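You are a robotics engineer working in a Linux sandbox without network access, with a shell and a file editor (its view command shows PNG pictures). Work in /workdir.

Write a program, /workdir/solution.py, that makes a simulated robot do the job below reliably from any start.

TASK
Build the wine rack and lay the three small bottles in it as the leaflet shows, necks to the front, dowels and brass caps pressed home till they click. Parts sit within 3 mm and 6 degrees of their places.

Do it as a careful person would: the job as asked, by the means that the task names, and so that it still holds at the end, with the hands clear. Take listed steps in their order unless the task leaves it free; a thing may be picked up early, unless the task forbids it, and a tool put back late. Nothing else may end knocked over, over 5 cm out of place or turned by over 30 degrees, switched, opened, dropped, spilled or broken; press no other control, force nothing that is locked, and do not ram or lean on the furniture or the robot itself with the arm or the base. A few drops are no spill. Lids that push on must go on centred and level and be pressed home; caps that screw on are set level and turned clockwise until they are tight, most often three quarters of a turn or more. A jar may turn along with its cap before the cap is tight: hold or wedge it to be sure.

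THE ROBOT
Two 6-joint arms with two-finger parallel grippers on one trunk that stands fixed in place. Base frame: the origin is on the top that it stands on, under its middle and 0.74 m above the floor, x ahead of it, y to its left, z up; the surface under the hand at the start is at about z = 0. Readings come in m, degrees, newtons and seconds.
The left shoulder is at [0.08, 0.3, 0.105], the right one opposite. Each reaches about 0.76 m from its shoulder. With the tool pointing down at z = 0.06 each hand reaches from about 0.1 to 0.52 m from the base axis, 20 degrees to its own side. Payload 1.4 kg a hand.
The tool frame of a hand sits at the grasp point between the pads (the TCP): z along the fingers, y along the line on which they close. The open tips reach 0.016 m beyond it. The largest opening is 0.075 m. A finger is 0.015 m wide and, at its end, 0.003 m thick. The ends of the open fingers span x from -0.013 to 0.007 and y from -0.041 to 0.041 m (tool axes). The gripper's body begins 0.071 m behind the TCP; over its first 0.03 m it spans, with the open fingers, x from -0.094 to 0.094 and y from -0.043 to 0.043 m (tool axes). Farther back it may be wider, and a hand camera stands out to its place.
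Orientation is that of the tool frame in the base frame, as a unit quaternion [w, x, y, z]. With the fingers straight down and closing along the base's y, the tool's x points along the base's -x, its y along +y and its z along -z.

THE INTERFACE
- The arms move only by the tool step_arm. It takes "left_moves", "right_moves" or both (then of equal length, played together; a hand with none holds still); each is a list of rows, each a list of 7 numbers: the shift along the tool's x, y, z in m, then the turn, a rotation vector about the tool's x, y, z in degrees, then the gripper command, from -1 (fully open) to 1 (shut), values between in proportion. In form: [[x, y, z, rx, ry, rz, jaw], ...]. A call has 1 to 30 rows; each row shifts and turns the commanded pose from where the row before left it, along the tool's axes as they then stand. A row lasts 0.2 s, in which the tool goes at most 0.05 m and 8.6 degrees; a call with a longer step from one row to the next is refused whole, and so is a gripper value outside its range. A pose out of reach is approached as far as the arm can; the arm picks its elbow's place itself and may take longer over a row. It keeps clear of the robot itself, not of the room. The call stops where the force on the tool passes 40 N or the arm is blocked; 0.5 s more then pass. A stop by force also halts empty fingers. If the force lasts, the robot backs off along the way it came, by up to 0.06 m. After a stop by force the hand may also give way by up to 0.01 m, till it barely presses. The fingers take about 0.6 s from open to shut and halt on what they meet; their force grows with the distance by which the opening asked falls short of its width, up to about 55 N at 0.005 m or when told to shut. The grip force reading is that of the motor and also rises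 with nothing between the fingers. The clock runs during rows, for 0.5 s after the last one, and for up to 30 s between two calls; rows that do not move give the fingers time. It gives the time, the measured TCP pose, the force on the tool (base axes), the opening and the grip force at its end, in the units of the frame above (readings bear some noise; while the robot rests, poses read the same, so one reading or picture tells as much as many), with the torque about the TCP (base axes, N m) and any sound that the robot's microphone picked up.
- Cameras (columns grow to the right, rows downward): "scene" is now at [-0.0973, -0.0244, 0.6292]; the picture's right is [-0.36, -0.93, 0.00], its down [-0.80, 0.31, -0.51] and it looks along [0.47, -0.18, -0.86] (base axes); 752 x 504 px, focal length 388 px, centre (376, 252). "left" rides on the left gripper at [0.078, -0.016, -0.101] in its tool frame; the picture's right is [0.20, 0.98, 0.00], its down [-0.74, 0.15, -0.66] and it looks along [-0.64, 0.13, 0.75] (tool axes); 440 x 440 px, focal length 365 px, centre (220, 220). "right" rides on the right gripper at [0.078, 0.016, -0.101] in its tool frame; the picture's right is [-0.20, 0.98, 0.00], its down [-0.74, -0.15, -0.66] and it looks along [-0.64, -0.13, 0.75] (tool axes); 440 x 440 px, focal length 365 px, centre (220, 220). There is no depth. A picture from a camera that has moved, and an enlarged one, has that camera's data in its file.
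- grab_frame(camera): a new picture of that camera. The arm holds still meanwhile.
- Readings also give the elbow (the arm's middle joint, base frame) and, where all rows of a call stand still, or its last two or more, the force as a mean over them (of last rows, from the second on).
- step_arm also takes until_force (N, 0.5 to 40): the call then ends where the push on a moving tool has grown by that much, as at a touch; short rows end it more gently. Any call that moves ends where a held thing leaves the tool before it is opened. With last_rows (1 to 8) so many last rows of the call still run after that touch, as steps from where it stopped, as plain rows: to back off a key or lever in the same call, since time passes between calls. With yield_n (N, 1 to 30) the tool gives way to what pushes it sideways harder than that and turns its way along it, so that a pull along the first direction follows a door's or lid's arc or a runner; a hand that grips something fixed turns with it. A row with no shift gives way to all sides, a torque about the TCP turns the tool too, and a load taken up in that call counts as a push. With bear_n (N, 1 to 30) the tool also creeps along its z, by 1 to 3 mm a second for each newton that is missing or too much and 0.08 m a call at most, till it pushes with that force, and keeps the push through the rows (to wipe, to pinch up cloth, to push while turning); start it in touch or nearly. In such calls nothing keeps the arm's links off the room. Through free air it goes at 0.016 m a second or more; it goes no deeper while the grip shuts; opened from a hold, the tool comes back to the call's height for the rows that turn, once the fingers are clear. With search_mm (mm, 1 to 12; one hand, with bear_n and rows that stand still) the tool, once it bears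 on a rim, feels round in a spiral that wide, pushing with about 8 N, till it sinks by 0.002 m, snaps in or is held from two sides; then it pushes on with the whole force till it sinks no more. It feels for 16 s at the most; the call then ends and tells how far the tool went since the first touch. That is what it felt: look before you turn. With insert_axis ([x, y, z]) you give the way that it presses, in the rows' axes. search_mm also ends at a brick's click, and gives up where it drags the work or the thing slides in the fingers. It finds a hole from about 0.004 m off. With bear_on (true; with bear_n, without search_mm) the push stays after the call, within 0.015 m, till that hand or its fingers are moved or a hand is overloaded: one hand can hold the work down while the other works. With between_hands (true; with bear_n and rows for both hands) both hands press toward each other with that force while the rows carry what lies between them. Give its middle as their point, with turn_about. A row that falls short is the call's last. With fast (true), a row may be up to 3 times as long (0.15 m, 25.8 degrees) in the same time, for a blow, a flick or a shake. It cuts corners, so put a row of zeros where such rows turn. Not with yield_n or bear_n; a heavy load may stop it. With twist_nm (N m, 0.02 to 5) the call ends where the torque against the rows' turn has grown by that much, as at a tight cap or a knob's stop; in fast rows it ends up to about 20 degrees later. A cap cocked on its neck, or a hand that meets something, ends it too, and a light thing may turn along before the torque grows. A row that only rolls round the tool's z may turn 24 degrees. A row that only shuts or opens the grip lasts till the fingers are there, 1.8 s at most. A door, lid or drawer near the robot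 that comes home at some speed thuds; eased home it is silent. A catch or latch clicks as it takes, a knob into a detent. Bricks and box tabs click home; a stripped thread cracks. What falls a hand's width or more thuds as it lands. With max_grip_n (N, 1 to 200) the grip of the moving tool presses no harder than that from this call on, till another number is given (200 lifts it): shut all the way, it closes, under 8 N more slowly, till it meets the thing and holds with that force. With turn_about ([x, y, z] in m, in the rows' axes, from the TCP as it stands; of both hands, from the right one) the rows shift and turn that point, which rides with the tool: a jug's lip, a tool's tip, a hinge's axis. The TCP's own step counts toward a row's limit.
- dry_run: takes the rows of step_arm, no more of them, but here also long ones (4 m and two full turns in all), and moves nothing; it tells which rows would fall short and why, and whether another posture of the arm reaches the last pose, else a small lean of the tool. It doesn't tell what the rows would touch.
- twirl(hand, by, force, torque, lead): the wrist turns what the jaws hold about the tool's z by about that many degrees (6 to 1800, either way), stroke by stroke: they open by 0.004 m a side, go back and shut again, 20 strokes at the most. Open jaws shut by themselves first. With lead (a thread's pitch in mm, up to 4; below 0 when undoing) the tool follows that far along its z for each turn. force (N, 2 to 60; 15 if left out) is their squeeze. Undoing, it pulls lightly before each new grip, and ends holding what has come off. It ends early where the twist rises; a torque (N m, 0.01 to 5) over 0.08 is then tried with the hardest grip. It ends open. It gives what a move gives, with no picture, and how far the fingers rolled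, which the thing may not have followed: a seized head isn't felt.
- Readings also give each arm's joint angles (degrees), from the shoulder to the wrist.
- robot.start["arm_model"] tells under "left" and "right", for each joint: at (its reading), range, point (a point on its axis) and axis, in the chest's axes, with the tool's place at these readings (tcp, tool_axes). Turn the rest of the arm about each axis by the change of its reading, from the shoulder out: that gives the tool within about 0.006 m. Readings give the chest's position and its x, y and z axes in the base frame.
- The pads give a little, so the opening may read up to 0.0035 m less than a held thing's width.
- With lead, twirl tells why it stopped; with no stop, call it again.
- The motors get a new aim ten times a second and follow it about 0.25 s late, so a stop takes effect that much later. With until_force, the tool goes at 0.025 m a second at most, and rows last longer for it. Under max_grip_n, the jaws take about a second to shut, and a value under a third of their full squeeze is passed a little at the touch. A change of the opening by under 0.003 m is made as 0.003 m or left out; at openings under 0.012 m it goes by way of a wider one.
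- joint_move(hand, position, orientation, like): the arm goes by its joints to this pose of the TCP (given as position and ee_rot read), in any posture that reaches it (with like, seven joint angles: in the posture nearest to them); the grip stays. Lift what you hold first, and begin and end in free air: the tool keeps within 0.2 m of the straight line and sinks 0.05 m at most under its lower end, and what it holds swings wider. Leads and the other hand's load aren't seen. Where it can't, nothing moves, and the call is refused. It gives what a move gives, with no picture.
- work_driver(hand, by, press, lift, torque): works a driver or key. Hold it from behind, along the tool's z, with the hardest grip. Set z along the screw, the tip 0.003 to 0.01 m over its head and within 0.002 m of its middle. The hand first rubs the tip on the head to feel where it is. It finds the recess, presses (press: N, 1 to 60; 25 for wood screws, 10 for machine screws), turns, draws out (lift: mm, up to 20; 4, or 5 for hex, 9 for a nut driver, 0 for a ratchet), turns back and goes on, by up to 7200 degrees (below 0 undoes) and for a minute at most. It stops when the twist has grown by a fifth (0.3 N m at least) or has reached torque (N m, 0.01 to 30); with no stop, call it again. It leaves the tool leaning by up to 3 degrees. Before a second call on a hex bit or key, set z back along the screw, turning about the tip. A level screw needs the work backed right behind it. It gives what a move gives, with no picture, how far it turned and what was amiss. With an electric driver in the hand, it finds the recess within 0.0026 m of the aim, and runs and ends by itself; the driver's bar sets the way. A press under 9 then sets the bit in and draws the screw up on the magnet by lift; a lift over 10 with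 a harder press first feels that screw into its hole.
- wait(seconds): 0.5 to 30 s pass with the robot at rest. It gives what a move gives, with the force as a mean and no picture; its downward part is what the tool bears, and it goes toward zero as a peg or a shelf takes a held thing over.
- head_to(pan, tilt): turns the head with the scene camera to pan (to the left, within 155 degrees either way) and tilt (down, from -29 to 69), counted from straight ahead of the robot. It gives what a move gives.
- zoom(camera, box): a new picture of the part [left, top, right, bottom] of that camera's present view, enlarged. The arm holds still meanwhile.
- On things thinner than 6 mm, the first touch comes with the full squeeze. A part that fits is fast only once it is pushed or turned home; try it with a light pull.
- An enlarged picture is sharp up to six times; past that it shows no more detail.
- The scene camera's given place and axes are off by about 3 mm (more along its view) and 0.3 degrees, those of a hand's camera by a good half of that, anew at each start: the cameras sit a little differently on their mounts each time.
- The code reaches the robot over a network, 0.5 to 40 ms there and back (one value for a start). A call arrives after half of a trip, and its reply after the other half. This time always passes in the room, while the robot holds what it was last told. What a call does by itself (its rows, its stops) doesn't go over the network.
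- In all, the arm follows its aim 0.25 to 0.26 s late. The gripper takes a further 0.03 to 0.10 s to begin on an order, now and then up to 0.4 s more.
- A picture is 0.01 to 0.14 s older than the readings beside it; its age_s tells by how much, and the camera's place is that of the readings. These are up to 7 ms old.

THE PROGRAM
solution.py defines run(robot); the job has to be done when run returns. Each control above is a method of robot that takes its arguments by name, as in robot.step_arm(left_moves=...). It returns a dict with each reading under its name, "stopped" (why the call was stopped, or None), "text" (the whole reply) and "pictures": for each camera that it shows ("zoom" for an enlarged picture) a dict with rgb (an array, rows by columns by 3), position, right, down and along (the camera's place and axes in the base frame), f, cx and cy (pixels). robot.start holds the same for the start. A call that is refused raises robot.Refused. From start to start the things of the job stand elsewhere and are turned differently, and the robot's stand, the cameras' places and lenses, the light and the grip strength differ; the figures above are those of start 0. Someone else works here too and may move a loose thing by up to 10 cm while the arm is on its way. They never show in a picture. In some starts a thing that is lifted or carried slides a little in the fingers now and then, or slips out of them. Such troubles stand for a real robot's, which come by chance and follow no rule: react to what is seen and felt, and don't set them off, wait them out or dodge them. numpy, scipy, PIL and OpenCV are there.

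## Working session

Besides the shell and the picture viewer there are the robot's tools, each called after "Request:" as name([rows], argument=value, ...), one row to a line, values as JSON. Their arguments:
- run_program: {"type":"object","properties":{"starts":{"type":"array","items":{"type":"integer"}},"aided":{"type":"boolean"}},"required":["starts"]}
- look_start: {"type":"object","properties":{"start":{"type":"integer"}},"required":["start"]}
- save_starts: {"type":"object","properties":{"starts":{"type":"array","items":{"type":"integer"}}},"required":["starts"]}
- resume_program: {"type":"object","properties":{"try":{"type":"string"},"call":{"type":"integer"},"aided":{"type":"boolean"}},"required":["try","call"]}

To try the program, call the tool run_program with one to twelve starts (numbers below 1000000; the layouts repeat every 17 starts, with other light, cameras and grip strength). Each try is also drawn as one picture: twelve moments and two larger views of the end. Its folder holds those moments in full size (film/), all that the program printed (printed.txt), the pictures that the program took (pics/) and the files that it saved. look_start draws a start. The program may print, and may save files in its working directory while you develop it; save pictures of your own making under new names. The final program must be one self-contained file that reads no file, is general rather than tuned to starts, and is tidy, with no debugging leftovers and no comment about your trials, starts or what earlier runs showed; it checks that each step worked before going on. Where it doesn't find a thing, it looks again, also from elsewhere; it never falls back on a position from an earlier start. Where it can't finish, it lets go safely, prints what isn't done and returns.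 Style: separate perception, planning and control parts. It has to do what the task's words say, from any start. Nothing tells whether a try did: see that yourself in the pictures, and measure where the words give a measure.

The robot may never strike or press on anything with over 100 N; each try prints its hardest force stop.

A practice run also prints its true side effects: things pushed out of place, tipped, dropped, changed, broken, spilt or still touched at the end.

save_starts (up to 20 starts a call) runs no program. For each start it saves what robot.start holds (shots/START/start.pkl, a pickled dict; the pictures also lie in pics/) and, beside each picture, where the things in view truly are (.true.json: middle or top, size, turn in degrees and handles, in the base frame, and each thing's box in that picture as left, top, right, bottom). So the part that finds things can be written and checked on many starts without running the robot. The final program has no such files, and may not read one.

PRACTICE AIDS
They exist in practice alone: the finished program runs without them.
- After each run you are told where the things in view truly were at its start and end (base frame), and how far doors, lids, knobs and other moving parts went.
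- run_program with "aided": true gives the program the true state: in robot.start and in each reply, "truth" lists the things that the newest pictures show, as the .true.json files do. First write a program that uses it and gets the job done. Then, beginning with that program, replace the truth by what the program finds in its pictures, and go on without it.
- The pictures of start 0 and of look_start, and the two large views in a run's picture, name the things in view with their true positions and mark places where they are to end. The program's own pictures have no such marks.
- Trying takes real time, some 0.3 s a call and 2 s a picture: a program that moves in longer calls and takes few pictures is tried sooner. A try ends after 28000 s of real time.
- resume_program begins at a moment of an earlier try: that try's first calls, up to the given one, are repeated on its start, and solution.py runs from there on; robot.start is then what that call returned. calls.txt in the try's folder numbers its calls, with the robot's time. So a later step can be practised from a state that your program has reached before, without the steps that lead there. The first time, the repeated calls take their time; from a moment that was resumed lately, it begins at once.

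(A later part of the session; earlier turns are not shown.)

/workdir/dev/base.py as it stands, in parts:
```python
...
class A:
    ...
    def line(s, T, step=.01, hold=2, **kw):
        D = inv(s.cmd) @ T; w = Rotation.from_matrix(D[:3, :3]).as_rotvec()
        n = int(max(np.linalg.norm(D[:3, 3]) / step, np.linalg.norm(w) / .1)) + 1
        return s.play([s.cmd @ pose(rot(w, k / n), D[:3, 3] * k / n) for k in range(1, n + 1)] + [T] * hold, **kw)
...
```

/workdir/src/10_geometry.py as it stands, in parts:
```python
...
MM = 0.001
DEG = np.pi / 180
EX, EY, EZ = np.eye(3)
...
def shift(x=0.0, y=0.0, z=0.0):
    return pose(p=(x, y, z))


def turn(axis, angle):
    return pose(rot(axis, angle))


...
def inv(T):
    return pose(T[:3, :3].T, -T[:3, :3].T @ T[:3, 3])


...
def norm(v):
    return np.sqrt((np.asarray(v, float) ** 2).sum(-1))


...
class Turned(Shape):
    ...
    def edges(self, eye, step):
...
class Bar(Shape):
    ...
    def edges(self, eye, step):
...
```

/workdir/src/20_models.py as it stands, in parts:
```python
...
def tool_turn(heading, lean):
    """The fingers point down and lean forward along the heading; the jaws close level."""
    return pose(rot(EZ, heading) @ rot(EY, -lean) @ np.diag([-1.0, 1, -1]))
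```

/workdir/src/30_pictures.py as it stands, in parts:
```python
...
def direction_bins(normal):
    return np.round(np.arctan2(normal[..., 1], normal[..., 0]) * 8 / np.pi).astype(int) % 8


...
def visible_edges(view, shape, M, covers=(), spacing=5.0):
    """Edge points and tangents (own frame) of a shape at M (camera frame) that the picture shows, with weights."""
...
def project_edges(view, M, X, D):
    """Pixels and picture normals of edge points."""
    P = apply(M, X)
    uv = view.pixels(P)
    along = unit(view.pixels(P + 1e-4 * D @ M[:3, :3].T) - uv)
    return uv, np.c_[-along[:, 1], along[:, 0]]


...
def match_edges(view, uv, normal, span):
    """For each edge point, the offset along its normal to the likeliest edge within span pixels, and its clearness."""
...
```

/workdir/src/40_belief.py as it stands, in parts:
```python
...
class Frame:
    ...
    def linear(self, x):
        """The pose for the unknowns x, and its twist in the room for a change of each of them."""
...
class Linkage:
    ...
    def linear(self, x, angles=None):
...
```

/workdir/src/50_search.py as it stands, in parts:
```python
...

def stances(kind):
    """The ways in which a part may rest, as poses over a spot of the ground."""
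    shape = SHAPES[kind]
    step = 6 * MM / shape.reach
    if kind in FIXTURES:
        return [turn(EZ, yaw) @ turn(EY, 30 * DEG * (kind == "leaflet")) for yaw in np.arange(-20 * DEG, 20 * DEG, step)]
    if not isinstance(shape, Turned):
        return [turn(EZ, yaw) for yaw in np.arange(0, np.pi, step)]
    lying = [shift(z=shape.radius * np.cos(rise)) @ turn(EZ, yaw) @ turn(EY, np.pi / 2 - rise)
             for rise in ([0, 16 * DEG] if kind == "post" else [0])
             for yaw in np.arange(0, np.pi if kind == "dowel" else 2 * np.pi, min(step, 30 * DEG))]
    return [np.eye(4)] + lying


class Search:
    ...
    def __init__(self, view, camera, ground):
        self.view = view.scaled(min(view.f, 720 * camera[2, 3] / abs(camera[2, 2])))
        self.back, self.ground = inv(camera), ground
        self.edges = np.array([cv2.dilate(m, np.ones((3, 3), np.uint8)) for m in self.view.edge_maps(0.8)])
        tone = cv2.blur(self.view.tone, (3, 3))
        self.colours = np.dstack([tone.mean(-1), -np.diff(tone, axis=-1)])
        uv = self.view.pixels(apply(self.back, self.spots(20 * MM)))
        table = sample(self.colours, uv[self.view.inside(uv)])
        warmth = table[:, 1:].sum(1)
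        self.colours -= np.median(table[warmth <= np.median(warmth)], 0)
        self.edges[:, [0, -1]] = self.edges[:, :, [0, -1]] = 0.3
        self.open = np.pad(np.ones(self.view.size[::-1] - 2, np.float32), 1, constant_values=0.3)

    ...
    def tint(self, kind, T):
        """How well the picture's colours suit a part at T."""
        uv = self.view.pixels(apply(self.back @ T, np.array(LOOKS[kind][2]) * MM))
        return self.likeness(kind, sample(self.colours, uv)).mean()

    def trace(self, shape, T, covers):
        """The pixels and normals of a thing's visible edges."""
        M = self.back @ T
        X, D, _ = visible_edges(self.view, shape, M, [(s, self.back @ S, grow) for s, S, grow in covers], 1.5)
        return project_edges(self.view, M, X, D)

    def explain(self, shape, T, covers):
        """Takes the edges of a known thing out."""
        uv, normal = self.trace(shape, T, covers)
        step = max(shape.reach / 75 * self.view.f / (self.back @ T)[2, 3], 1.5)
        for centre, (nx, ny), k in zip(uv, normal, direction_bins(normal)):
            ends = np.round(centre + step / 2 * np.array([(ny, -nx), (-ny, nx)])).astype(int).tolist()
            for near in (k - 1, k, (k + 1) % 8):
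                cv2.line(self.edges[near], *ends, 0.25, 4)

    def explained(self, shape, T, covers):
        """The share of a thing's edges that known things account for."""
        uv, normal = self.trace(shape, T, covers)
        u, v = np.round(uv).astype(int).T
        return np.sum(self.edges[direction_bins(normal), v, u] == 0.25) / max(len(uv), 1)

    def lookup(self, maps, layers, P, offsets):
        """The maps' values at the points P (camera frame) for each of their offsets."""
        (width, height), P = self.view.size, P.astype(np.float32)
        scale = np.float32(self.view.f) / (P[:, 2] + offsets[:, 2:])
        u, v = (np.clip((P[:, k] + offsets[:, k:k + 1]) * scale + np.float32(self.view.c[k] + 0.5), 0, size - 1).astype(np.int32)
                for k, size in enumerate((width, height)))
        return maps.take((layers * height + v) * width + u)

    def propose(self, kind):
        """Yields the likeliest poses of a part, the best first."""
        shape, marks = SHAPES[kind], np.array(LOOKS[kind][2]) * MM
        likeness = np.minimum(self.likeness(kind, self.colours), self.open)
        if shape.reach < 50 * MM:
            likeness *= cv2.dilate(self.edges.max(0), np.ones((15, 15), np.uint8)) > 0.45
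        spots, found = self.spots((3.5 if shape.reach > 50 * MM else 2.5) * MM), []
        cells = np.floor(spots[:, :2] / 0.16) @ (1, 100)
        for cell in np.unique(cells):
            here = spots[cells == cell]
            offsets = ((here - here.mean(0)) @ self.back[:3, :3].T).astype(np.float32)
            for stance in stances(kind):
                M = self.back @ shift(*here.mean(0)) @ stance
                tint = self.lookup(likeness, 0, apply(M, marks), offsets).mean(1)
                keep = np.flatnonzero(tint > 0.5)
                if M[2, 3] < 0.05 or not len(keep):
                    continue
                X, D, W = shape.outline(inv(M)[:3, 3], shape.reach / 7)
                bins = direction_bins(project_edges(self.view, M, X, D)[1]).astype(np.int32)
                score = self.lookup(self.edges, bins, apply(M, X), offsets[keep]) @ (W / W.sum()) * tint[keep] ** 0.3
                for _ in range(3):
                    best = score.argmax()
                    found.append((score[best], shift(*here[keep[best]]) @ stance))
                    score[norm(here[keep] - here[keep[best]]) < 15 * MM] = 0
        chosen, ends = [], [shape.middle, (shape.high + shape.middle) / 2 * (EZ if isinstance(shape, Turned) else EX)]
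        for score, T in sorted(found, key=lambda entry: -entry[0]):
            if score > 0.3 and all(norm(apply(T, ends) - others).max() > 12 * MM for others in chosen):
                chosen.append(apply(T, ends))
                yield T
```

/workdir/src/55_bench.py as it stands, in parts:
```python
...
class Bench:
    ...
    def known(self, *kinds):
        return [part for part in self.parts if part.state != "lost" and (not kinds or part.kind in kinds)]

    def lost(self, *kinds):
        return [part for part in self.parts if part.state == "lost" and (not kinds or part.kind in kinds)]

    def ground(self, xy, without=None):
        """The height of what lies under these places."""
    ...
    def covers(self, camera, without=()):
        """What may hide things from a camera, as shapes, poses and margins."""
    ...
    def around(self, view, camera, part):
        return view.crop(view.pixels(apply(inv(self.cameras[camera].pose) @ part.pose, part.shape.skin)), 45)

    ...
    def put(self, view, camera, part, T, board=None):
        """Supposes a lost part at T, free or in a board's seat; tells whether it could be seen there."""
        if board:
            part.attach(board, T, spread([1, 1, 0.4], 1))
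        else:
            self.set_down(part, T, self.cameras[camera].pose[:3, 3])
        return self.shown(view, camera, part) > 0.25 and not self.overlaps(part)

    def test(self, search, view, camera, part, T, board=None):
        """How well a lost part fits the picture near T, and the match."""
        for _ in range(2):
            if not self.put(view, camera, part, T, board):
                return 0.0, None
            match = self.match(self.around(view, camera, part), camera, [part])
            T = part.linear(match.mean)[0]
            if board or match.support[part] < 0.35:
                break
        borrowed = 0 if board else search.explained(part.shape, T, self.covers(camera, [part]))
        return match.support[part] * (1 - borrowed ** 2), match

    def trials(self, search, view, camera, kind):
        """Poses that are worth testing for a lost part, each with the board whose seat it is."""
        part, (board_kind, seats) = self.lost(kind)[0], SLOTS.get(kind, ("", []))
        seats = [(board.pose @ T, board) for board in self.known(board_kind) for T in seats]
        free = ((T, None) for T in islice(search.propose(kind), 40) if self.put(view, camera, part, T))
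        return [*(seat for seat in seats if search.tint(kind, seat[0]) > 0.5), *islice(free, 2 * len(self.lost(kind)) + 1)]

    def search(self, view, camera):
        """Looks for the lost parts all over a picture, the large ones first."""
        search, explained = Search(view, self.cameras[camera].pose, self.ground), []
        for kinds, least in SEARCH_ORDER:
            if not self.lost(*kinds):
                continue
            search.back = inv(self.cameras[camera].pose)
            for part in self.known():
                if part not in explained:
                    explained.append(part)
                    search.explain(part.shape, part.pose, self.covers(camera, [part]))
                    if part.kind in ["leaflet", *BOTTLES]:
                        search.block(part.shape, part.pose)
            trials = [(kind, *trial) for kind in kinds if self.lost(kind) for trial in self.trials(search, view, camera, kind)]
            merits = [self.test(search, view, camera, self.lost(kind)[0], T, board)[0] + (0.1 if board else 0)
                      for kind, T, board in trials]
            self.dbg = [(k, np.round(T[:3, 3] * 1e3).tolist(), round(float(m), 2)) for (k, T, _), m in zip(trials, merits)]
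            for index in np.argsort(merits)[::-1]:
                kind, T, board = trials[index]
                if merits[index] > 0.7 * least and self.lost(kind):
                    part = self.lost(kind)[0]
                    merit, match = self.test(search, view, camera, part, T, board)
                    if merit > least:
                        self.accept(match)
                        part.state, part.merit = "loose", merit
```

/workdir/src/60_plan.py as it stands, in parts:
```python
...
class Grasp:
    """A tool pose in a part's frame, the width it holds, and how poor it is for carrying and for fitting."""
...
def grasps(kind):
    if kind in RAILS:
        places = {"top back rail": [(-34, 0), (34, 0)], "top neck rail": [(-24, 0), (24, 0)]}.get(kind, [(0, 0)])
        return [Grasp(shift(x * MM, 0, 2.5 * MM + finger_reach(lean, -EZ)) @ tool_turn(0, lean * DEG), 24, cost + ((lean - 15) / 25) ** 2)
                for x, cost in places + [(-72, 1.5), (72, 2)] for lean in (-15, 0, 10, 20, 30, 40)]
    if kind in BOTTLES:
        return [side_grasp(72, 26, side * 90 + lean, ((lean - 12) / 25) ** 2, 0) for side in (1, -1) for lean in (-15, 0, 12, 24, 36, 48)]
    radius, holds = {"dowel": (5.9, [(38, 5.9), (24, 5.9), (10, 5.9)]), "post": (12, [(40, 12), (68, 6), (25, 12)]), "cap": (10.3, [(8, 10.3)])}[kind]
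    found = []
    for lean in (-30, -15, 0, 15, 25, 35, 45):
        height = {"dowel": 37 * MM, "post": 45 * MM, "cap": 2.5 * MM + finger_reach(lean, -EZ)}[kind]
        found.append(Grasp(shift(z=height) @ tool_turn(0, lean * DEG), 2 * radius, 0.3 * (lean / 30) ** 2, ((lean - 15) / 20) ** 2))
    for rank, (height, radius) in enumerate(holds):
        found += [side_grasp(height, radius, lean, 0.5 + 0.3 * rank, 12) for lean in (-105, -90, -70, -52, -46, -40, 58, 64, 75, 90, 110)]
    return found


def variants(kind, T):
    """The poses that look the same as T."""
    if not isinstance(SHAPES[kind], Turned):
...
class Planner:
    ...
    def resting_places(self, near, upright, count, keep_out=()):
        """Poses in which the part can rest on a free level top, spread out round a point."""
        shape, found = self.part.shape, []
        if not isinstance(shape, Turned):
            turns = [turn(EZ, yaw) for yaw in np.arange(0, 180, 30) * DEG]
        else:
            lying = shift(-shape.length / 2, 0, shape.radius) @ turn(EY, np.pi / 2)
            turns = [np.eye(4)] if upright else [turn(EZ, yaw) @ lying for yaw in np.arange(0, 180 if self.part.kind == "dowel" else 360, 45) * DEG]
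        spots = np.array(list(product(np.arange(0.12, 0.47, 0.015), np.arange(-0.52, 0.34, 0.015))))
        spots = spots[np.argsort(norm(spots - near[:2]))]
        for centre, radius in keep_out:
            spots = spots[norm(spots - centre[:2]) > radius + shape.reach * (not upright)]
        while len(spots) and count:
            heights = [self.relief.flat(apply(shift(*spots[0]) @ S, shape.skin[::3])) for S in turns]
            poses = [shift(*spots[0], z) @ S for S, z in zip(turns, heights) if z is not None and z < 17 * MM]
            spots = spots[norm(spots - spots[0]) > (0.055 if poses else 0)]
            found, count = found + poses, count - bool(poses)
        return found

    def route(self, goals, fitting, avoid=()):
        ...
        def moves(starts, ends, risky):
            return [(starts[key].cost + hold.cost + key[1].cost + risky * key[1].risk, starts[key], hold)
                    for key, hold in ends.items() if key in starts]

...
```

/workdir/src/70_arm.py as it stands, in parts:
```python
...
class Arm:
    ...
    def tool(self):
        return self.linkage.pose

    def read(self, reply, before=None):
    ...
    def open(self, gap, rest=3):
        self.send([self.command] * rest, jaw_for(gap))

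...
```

```bash
cd /workdir && python - <<'E'
s=open('src/50_search.py').read()
s=s.replace('''def stances(kind):
    """The ways in which a part may rest, as poses over a spot of the ground."""''','''def stances(kind):
    """The ways in which a part may rest, as groups of poses over a spot of the ground."""''')
s=s.replace('''return [turn(EZ, yaw) @ turn(EY, 30 * DEG * (kind == "leaflet")) for yaw in np.arange(-20 * DEG, 20 * DEG, step)]''','''return [[turn(EZ, yaw) @ turn(EY, 30 * DEG * (kind == "leaflet")) for yaw in np.arange(-20 * DEG, 20 * DEG, step)]]''')
s=s.replace("return [turn(EZ, yaw) for yaw in np.arange(0, np.pi, step)]","return [[turn(EZ, yaw) for yaw in np.arange(0, np.pi, step)]]")
s=s.replace("return [np.eye(4)] + lying","return [[np.eye(4)], lying]")
s=s.replace("def propose(self, kind):","def propose(self, kind, group):").replace("for stance in stances(kind):","for stance in group:")
open('src/50_search.py','w').write(s)
b=open('src/55_bench.py').read()
b=b.replace('''        free = ((T, None) for T in islice(search.propose(kind), 40) if self.put(view, camera, part, T))
        return [*(seat for seat in seats if search.tint(kind, seat[0]) > 0.5), *islice(free, 2 * len(self.lost(kind)) + 1)]
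''','''        found = [seat for seat in seats if search.tint(kind, seat[0]) > 0.5]
        for group in stances(kind):
            free = ((T, None) for T in islice(search.propose(kind, group), 30) if self.put(view, camera, part, T))
            found += islice(free, len(self.lost(kind)) + 3)
        return found
''')
b=b.replace('''[0] + (0.1 if board else 0)
                      for kind''','''[0] + 0.1 * bool(board) + 0.05 * T[2, 2]
                      for kind''')
open('src/55_bench.py','w').write(b)
p=open('src/60_plan.py').read()
p=p.replace('''75, 90, 110)]
''','''75, 90, 110)]
    if kind == "dowel":
        by_ends = turn(EY, np.pi / 2) @ shift(-24 * MM, 0, 10.6 * MM)
        found += [Grasp(by_ends @ shift(y=side * aside * MM) @ tool_turn(side * np.pi / 2, 0), 48, 0.8 + aside / 6, np.inf)
                  for side in (1, -1) for aside in (0, 3.5)]
''')
p=p.replace("+ risky * key[1].risk","+ (key[1].risk if risky else 0)").replace("np.arange(0.12, 0.47","np.arange(0.15, 0.47")
open('src/60_plan.py','w').write(p)
E
cd dev; (python t2.py 17 18 19 20 21 22 23 24 25 > /tmp/a.txt 2>&1 &  python t2.py 26 27 28 29 30 31 32 33 > /tmp/b.txt 2>&1; wait); cat /tmp/a.txt /tmp/b.txt | grep -v '^  '; python - <<'E'
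from t5 import *
for g in grasps('dowel')[-4:]: print(g.tool[:3])
E
(python t5.py 17 18 19 20 21 22 23 24 25 > /tmp/a.txt 2>&1 &  python t5.py 26 27 28 29 30 31 32 33 > /tmp/b.txt 2>&1; wait); cat /tmp/a.txt /tmp/b.txt
```

```text
17 19s err 1.1/3.0 lost [] [] low []
18 20s err 1.1/2.9 lost [] [] low ['dowel 0.58']
19 20s err 0.7/1.6 lost [] [] low []
20 21s err 1.1/2.9 lost [] [] low []
21 21s err 1.8/4.5 lost [] [] low []
22 19s err 1.5/4.1 lost [] [] low []
23 18s err 0.7/1.5 lost [] [] low []
24 19s err 1.5/3.3 lost [] [] low []
25 19s err 0.7/1.8 lost [] [] low []
26 19s err 1.9/4.4 lost [] [] low []
27 19s err 1.3/2.9 lost [] ['dowel [0.192, 0.021, 0.015] off 7'] low ['dowel 0.60']
28 20s err 0.7/1.3 lost [] [] low []
29 20s err 0.9/2.2 lost [] [] low []
30 20s err 0.7/1.5 lost [] [] low []
31 19s err 1.6/3.6 lost [] [] low []
32 18s err 0.6/1.4 lost [] [] low []
33 18s err 1.0/2.5 lost [] ['dowel [0.224, 0.007, 0.015] off 90'] low ['dowel 0.60']
[[-0.     -0.     -1.      0.0106]
 [-1.      0.      0.      0.    ]
 [ 0.      1.     -0.      0.024 ]]
[[-0.     -0.     -1.      0.0106]
 [-1.      0.      0.      0.0035]
 [ 0.      1.     -0.      0.024 ]]
[[-0.      0.     -1.      0.0106]
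 [ 1.      0.      0.      0.    ]
 [ 0.     -1.     -0.      0.024 ]]
[[-0.      0.     -1.      0.0106]
 [ 1.      0.      0.     -0.0035]
 [ 0.     -1.     -0.      0.024 ]]
17 [ 202. -131.    8.] 163
18 [ 356. -159.    8.] 10
   dowel 12.2: l a-52 [199  -2  26] sl7 c0.4 -> l a-52 [ 404 -100   33] sl9 c0.3 [1] 2.5s
19 [ 311. -160.    8.] 158
   dowel 9.0: r a-52 [206 -39  17] sl9 c2.1 -> r a-52 [244  23  47] sl9 c1.8 [2] 1.6s
20 [ 310. -188.    8.] 3
21 [ 298. -207.    8.] 94
22 [ 247. -103.    8.] 91
   NONE dowel [134. 231.   6.]
23 [ 197. -109.    8.] 10
24 [ 312. -157.    8.] 89
25 [ 226. -124.    8.] 6
   dowel 10.9: r a-46 [231  28  25] sl2 c5.1 -> r a-46 [ 258 -140   54] sl9 c0.7 [2] 1.6s
26 [ 261. -212.    8.] 13
27 [ 250. -141.    8.] 97
   dowel 15.4: r a-90 [183  20  21] sl4 c3.8 -> r a-90 [272 -98  32] sl9 c0.0 [1] 2.7s
28 [ 292. -159.    8.] 12
29 [ 281. -151.    8.] 153
   dowel 11.1: l a-90 [ 92 147  16] sl9 c0.0 -> l a-90 [225 -70  32] sl9 c0.2 [4, 2, 5] 2.7s
30 [ 293. -144.    8.] 164
   dowel 14.0: l a90 [229 252  25] sl4 c3.1 -> l a90 [165 -39  16] sl9 c0.0 [1, 2] 2.4s
31 [ 219. -141.    8.] 8
   dowel 12.9: r a-90 [182 143  16] sl7 c0.9 -> r a-90 [182  -8  16] sl9 c0.0 [1] 2.2s
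   dowel 6.1: l a-46 [170   0  16] sl9 c0.1 -> l a-46 [ 307 -138   54] sl9 c0.9 [1] 2.4s
32 [ 365. -155.    8.] 102
33 [ 217. -125.    8.] 171
   NONE dowel [385.  45.  15.]
```

```bash
cd /workdir && python - <<'E'
s=open('src/50_search.py').read()
a=s.index('    def trace(');b=s.index('    def lookup(')
s=s[:a]+'''    def explain(self, shape, T, covers):
        """Takes the edges of a known thing out."""
        M = self.back @ T
        X, D, _ = visible_edges(self.view, shape, M, [(s, self.back @ S, grow) for s, S, grow in covers], 1.5)
        uv, normal = project_edges(self.view, M, X, D)
        self.known = np.r_[self.known, np.c_[uv, normal]]
        step = max(shape.reach / 75 * self.view.f / M[2, 3], 1.5)
        for centre, (nx, ny), k in zip(uv, normal, direction_bins(normal)):
            ends = np.round(centre + step / 2 * np.array([(ny, -nx), (-ny, nx)])).astype(int).tolist()
            for near in (k - 1, k, (k + 1) % 8):
                cv2.line(self.edges[near], *ends, 0.25, 3)

    def merit(self, view, shape, T, covers):
        """How well a sharp view of the same picture shows a thing at T; edges of known things count for little."""
        M = self.back @ T
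        X, D, W = visible_edges(view, shape, M, [(s, self.back @ S, grow) for s, S, grow in covers], 3)
        if not len(X):
            return 0.0
        offset, clear = match_edges(view, *project_edges(view, M, X, D), 3)
        uv, normal = project_edges(self.view, M, X, D)
        near = self.known[((self.known[:, :2] > uv.min(0) - 3) & (self.known[:, :2] < uv.max(0) + 3)).all(1)]
        apart = uv[:, None] - near[:, :2]
        old = ((norm(apart) < 2.5) & (abs((apart * near[:, 2:]).sum(-1)) < 1.2) & (abs(normal @ near[:, 2:].T) > 0.93)).any(1)
        return np.average(clear * np.exp(-0.5 * (offset / 1.4) ** 2), weights=W * (1 - 0.85 * old)) - 0.15 * np.average(old, weights=W)

'''+s[b:]
s=s.replace("self.back, self.ground = inv(camera), ground","self.back, self.ground, self.known = inv(camera), ground, np.zeros((0, 4))")
open('src/50_search.py','w').write(s)
b=open('src/55_bench.py').read()
b=b.replace('''            match = self.match(self.around(view, camera, part), camera, [part])
''','''            close = self.around(view, camera, part)
            match = self.match(close, camera, [part])
''')
a=b.index("        borrowed = 0");c=b.index("    def trials(")
b=b[:a]+'''        if part.shape.reach > 50 * MM or board:
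            return match.support[part], match
        seen = self.cameras[camera].pose @ inv(self.cameras[camera].linear(match.mean)[0]) @ T
        return search.merit(close, part.shape, seen, self.covers(camera, [part])), match

'''+b[c:]
open('src/55_bench.py','w').write(b)
E
cd dev; (python t2.py 17 18 19 20 21 22 23 24 25 > /tmp/a.txt 2>&1 &  python t2.py 26 27 28 29 30 31 32 33 > /tmp/b.txt 2>&1; wait); cat /tmp/a.txt /tmp/b.txt
```

```text
17 20s err 0.9/2.4 lost [] [] low []
     [0.91, 0.9, 0.89, 0.87, 0.8, 0.8, 0.8, 0.79, 0.58, 0.56, 0.54, 0.53, 0.48, 0.48, 0.4, 0.29, 0.28, 0.25]
18 19s err 1.1/2.9 lost [] [] low ['dowel 0.64']
     [0.99, 0.91, 0.9, 0.82, 0.76, 0.64, 0.55, 0.54, 0.5, 0.49, 0.47, 0.47, 0.41, 0.33, 0.31, 0.22, 0.18, 0.0]
19 20s err 0.7/1.7 lost [] [] low []
     [0.94, 0.92, 0.92, 0.88, 0.84, 0.83, 0.8, 0.52, 0.46, 0.46, 0.44, 0.43, 0.37, 0.35, 0.32, 0.29, 0.08, 0.05]
20 20s err 1.1/2.9 lost [] [] low []
     [0.93, 0.92, 0.89, 0.87, 0.83, 0.83, 0.79, 0.79, 0.54, 0.52, 0.47, 0.45, 0.42, 0.41, 0.24, 0.21, 0.05, 0.0]
21 20s err 1.8/4.5 lost [] [] low []
     [0.92, 0.89, 0.87, 0.87, 0.85, 0.84, 0.79, 0.78, 0.78, 0.72, 0.6, 0.58, 0.32, 0.26, 0.23, 0.2, 0.18, 0.08]
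22 17s err 1.5/4.1 lost [] [] low []
     [0.94, 0.89, 0.89, 0.88, 0.81, 0.81, 0.78, 0.54, 0.51, 0.37, 0.3, 0.19, 0.17, 0.15, 0.14, 0.05, 0.05, 0.0]
23 17s err 0.7/1.5 lost [] [] low []
     [0.94, 0.94, 0.91, 0.89, 0.87, 0.84, 0.83, 0.8, 0.54, 0.53, 0.49, 0.45, 0.42, 0.22, 0.16, 0.05, 0.0, 0.0]
24 18s err 1.5/3.3 lost [] [] low []
     [0.95, 0.91, 0.89, 0.89, 0.85, 0.82, 0.8, 0.56, 0.53, 0.43, 0.41, 0.33, 0.29, 0.22, 0.22, 0.21, 0.15, 0.09]
25 18s err 0.6/1.7 lost [] ['dowel [0.235, 0.04, 0.015] off 64'] low []
     [0.95, 0.91, 0.9, 0.88, 0.88, 0.84, 0.83, 0.8, 0.7, 0.59, 0.5, 0.46, 0.46, 0.43, 0.27, 0.25, 0.22, 0.21]
26 19s err 1.9/4.4 lost [] [] low []
     [1.0, 0.94, 0.91, 0.9, 0.88, 0.84, 0.81, 0.79, 0.51, 0.44, 0.44, 0.42, 0.36, 0.32, 0.29, 0.18, 0.1, 0.05]
27 19s err 1.3/2.9 lost [] ['dowel [0.192, 0.021, 0.015] off 7'] low ['dowel 0.64']
     [0.93, 0.87, 0.86, 0.82, 0.78, 0.77, 0.64, 0.55, 0.39, 0.36, 0.32, 0.3, 0.3, 0.29, 0.27, 0.05, 0.05, 0.0]
28 20s err 0.7/1.3 lost [] [] low []
     [0.95, 0.93, 0.92, 0.86, 0.83, 0.83, 0.82, 0.78, 0.6, 0.51, 0.51, 0.5, 0.46, 0.3, 0.28, 0.26, 0.25, 0.23]
29 18s err 0.9/1.9 lost [] [] low []
     [0.98, 0.95, 0.93, 0.89, 0.89, 0.83, 0.82, 0.43, 0.42, 0.29, 0.27, 0.27, 0.25, 0.24, 0.2, 0.12, 0.05, 0.03]
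30 19s err 0.7/1.5 lost [] [] low []
     [0.98, 0.92, 0.9, 0.87, 0.8, 0.78, 0.77, 0.7, 0.59, 0.52, 0.44, 0.42, 0.4, 0.38, 0.3, 0.22, 0.07, 0.05]
31 17s err 1.1/2.4 lost [] [] low []
     [0.9, 0.89, 0.89, 0.85, 0.84, 0.79, 0.78, 0.62, 0.57, 0.45, 0.43, 0.41, 0.37, 0.33, 0.28, 0.25, 0.2, 0.05]
32 17s err 0.6/1.4 lost [] [] low []
     [0.95, 0.94, 0.92, 0.87, 0.87, 0.81, 0.8, 0.52, 0.47, 0.39, 0.39, 0.37, 0.32, 0.29, 0.27, 0.24, 0.23, 0.23]
33 17s err 1.0/2.5 lost [] ['dowel [0.224, 0.007, 0.015] off 90'] low []
     [0.94, 0.89, 0.88, 0.85, 0.84, 0.82, 0.81, 0.72, 0.68, 0.66, 0.53, 0.49, 0.34, 0.29, 0.29, 0.22, 0.22, 0.05]
```

```bash
cd /workdir; ls; ls src dev; wc -l src/*.py
```

```text
__pycache__
dev
layouts.txt
mont.py
pics
runs
shots
solution.py
src
start0
dev:
E5.npy
a4.py
base.py
bench17.pkl
bench18.pkl
bench19.pkl
bench20.pkl
bench21.pkl
bench22.pkl
bench23.pkl
bench24.pkl
bench25.pkl
bench26.pkl
bench27.pkl
bench28.pkl
bench29.pkl
bench30.pkl
bench31.pkl
bench32.pkl
bench33.pkl
c1.py
c2.py
c3.py
c4.py
cal_006_start0.pkl
cal_006_start17.pkl
e1.py
e2.py
e3.py
e4.py
e5.py
f1.py
f2.py
f3.py
j1.py
j2.py
j3.py
k1.py
kin.py
kin0.py
lib.py
lib0.py
logger.py
m1.py
m2.py
meas.py
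mk.sh
parts.py
shapes.py
sv.py
t1.py
t2.py
t3.py
t4.py
t5.py
view.py
ws.py
x1.py
x2.py
x3.py
xbase.py

src:
10_geometry.py
20_models.py
30_pictures.py
40_belief.py
50_search.py
55_bench.py
60_plan.py
70_arm.py
  239 src/10_geometry.py
  135 src/20_models.py
  168 src/30_pictures.py
  221 src/40_belief.py
  115 src/50_search.py
  158 src/55_bench.py
  258 src/60_plan.py
  187 src/70_arm.py
 1481 total
```

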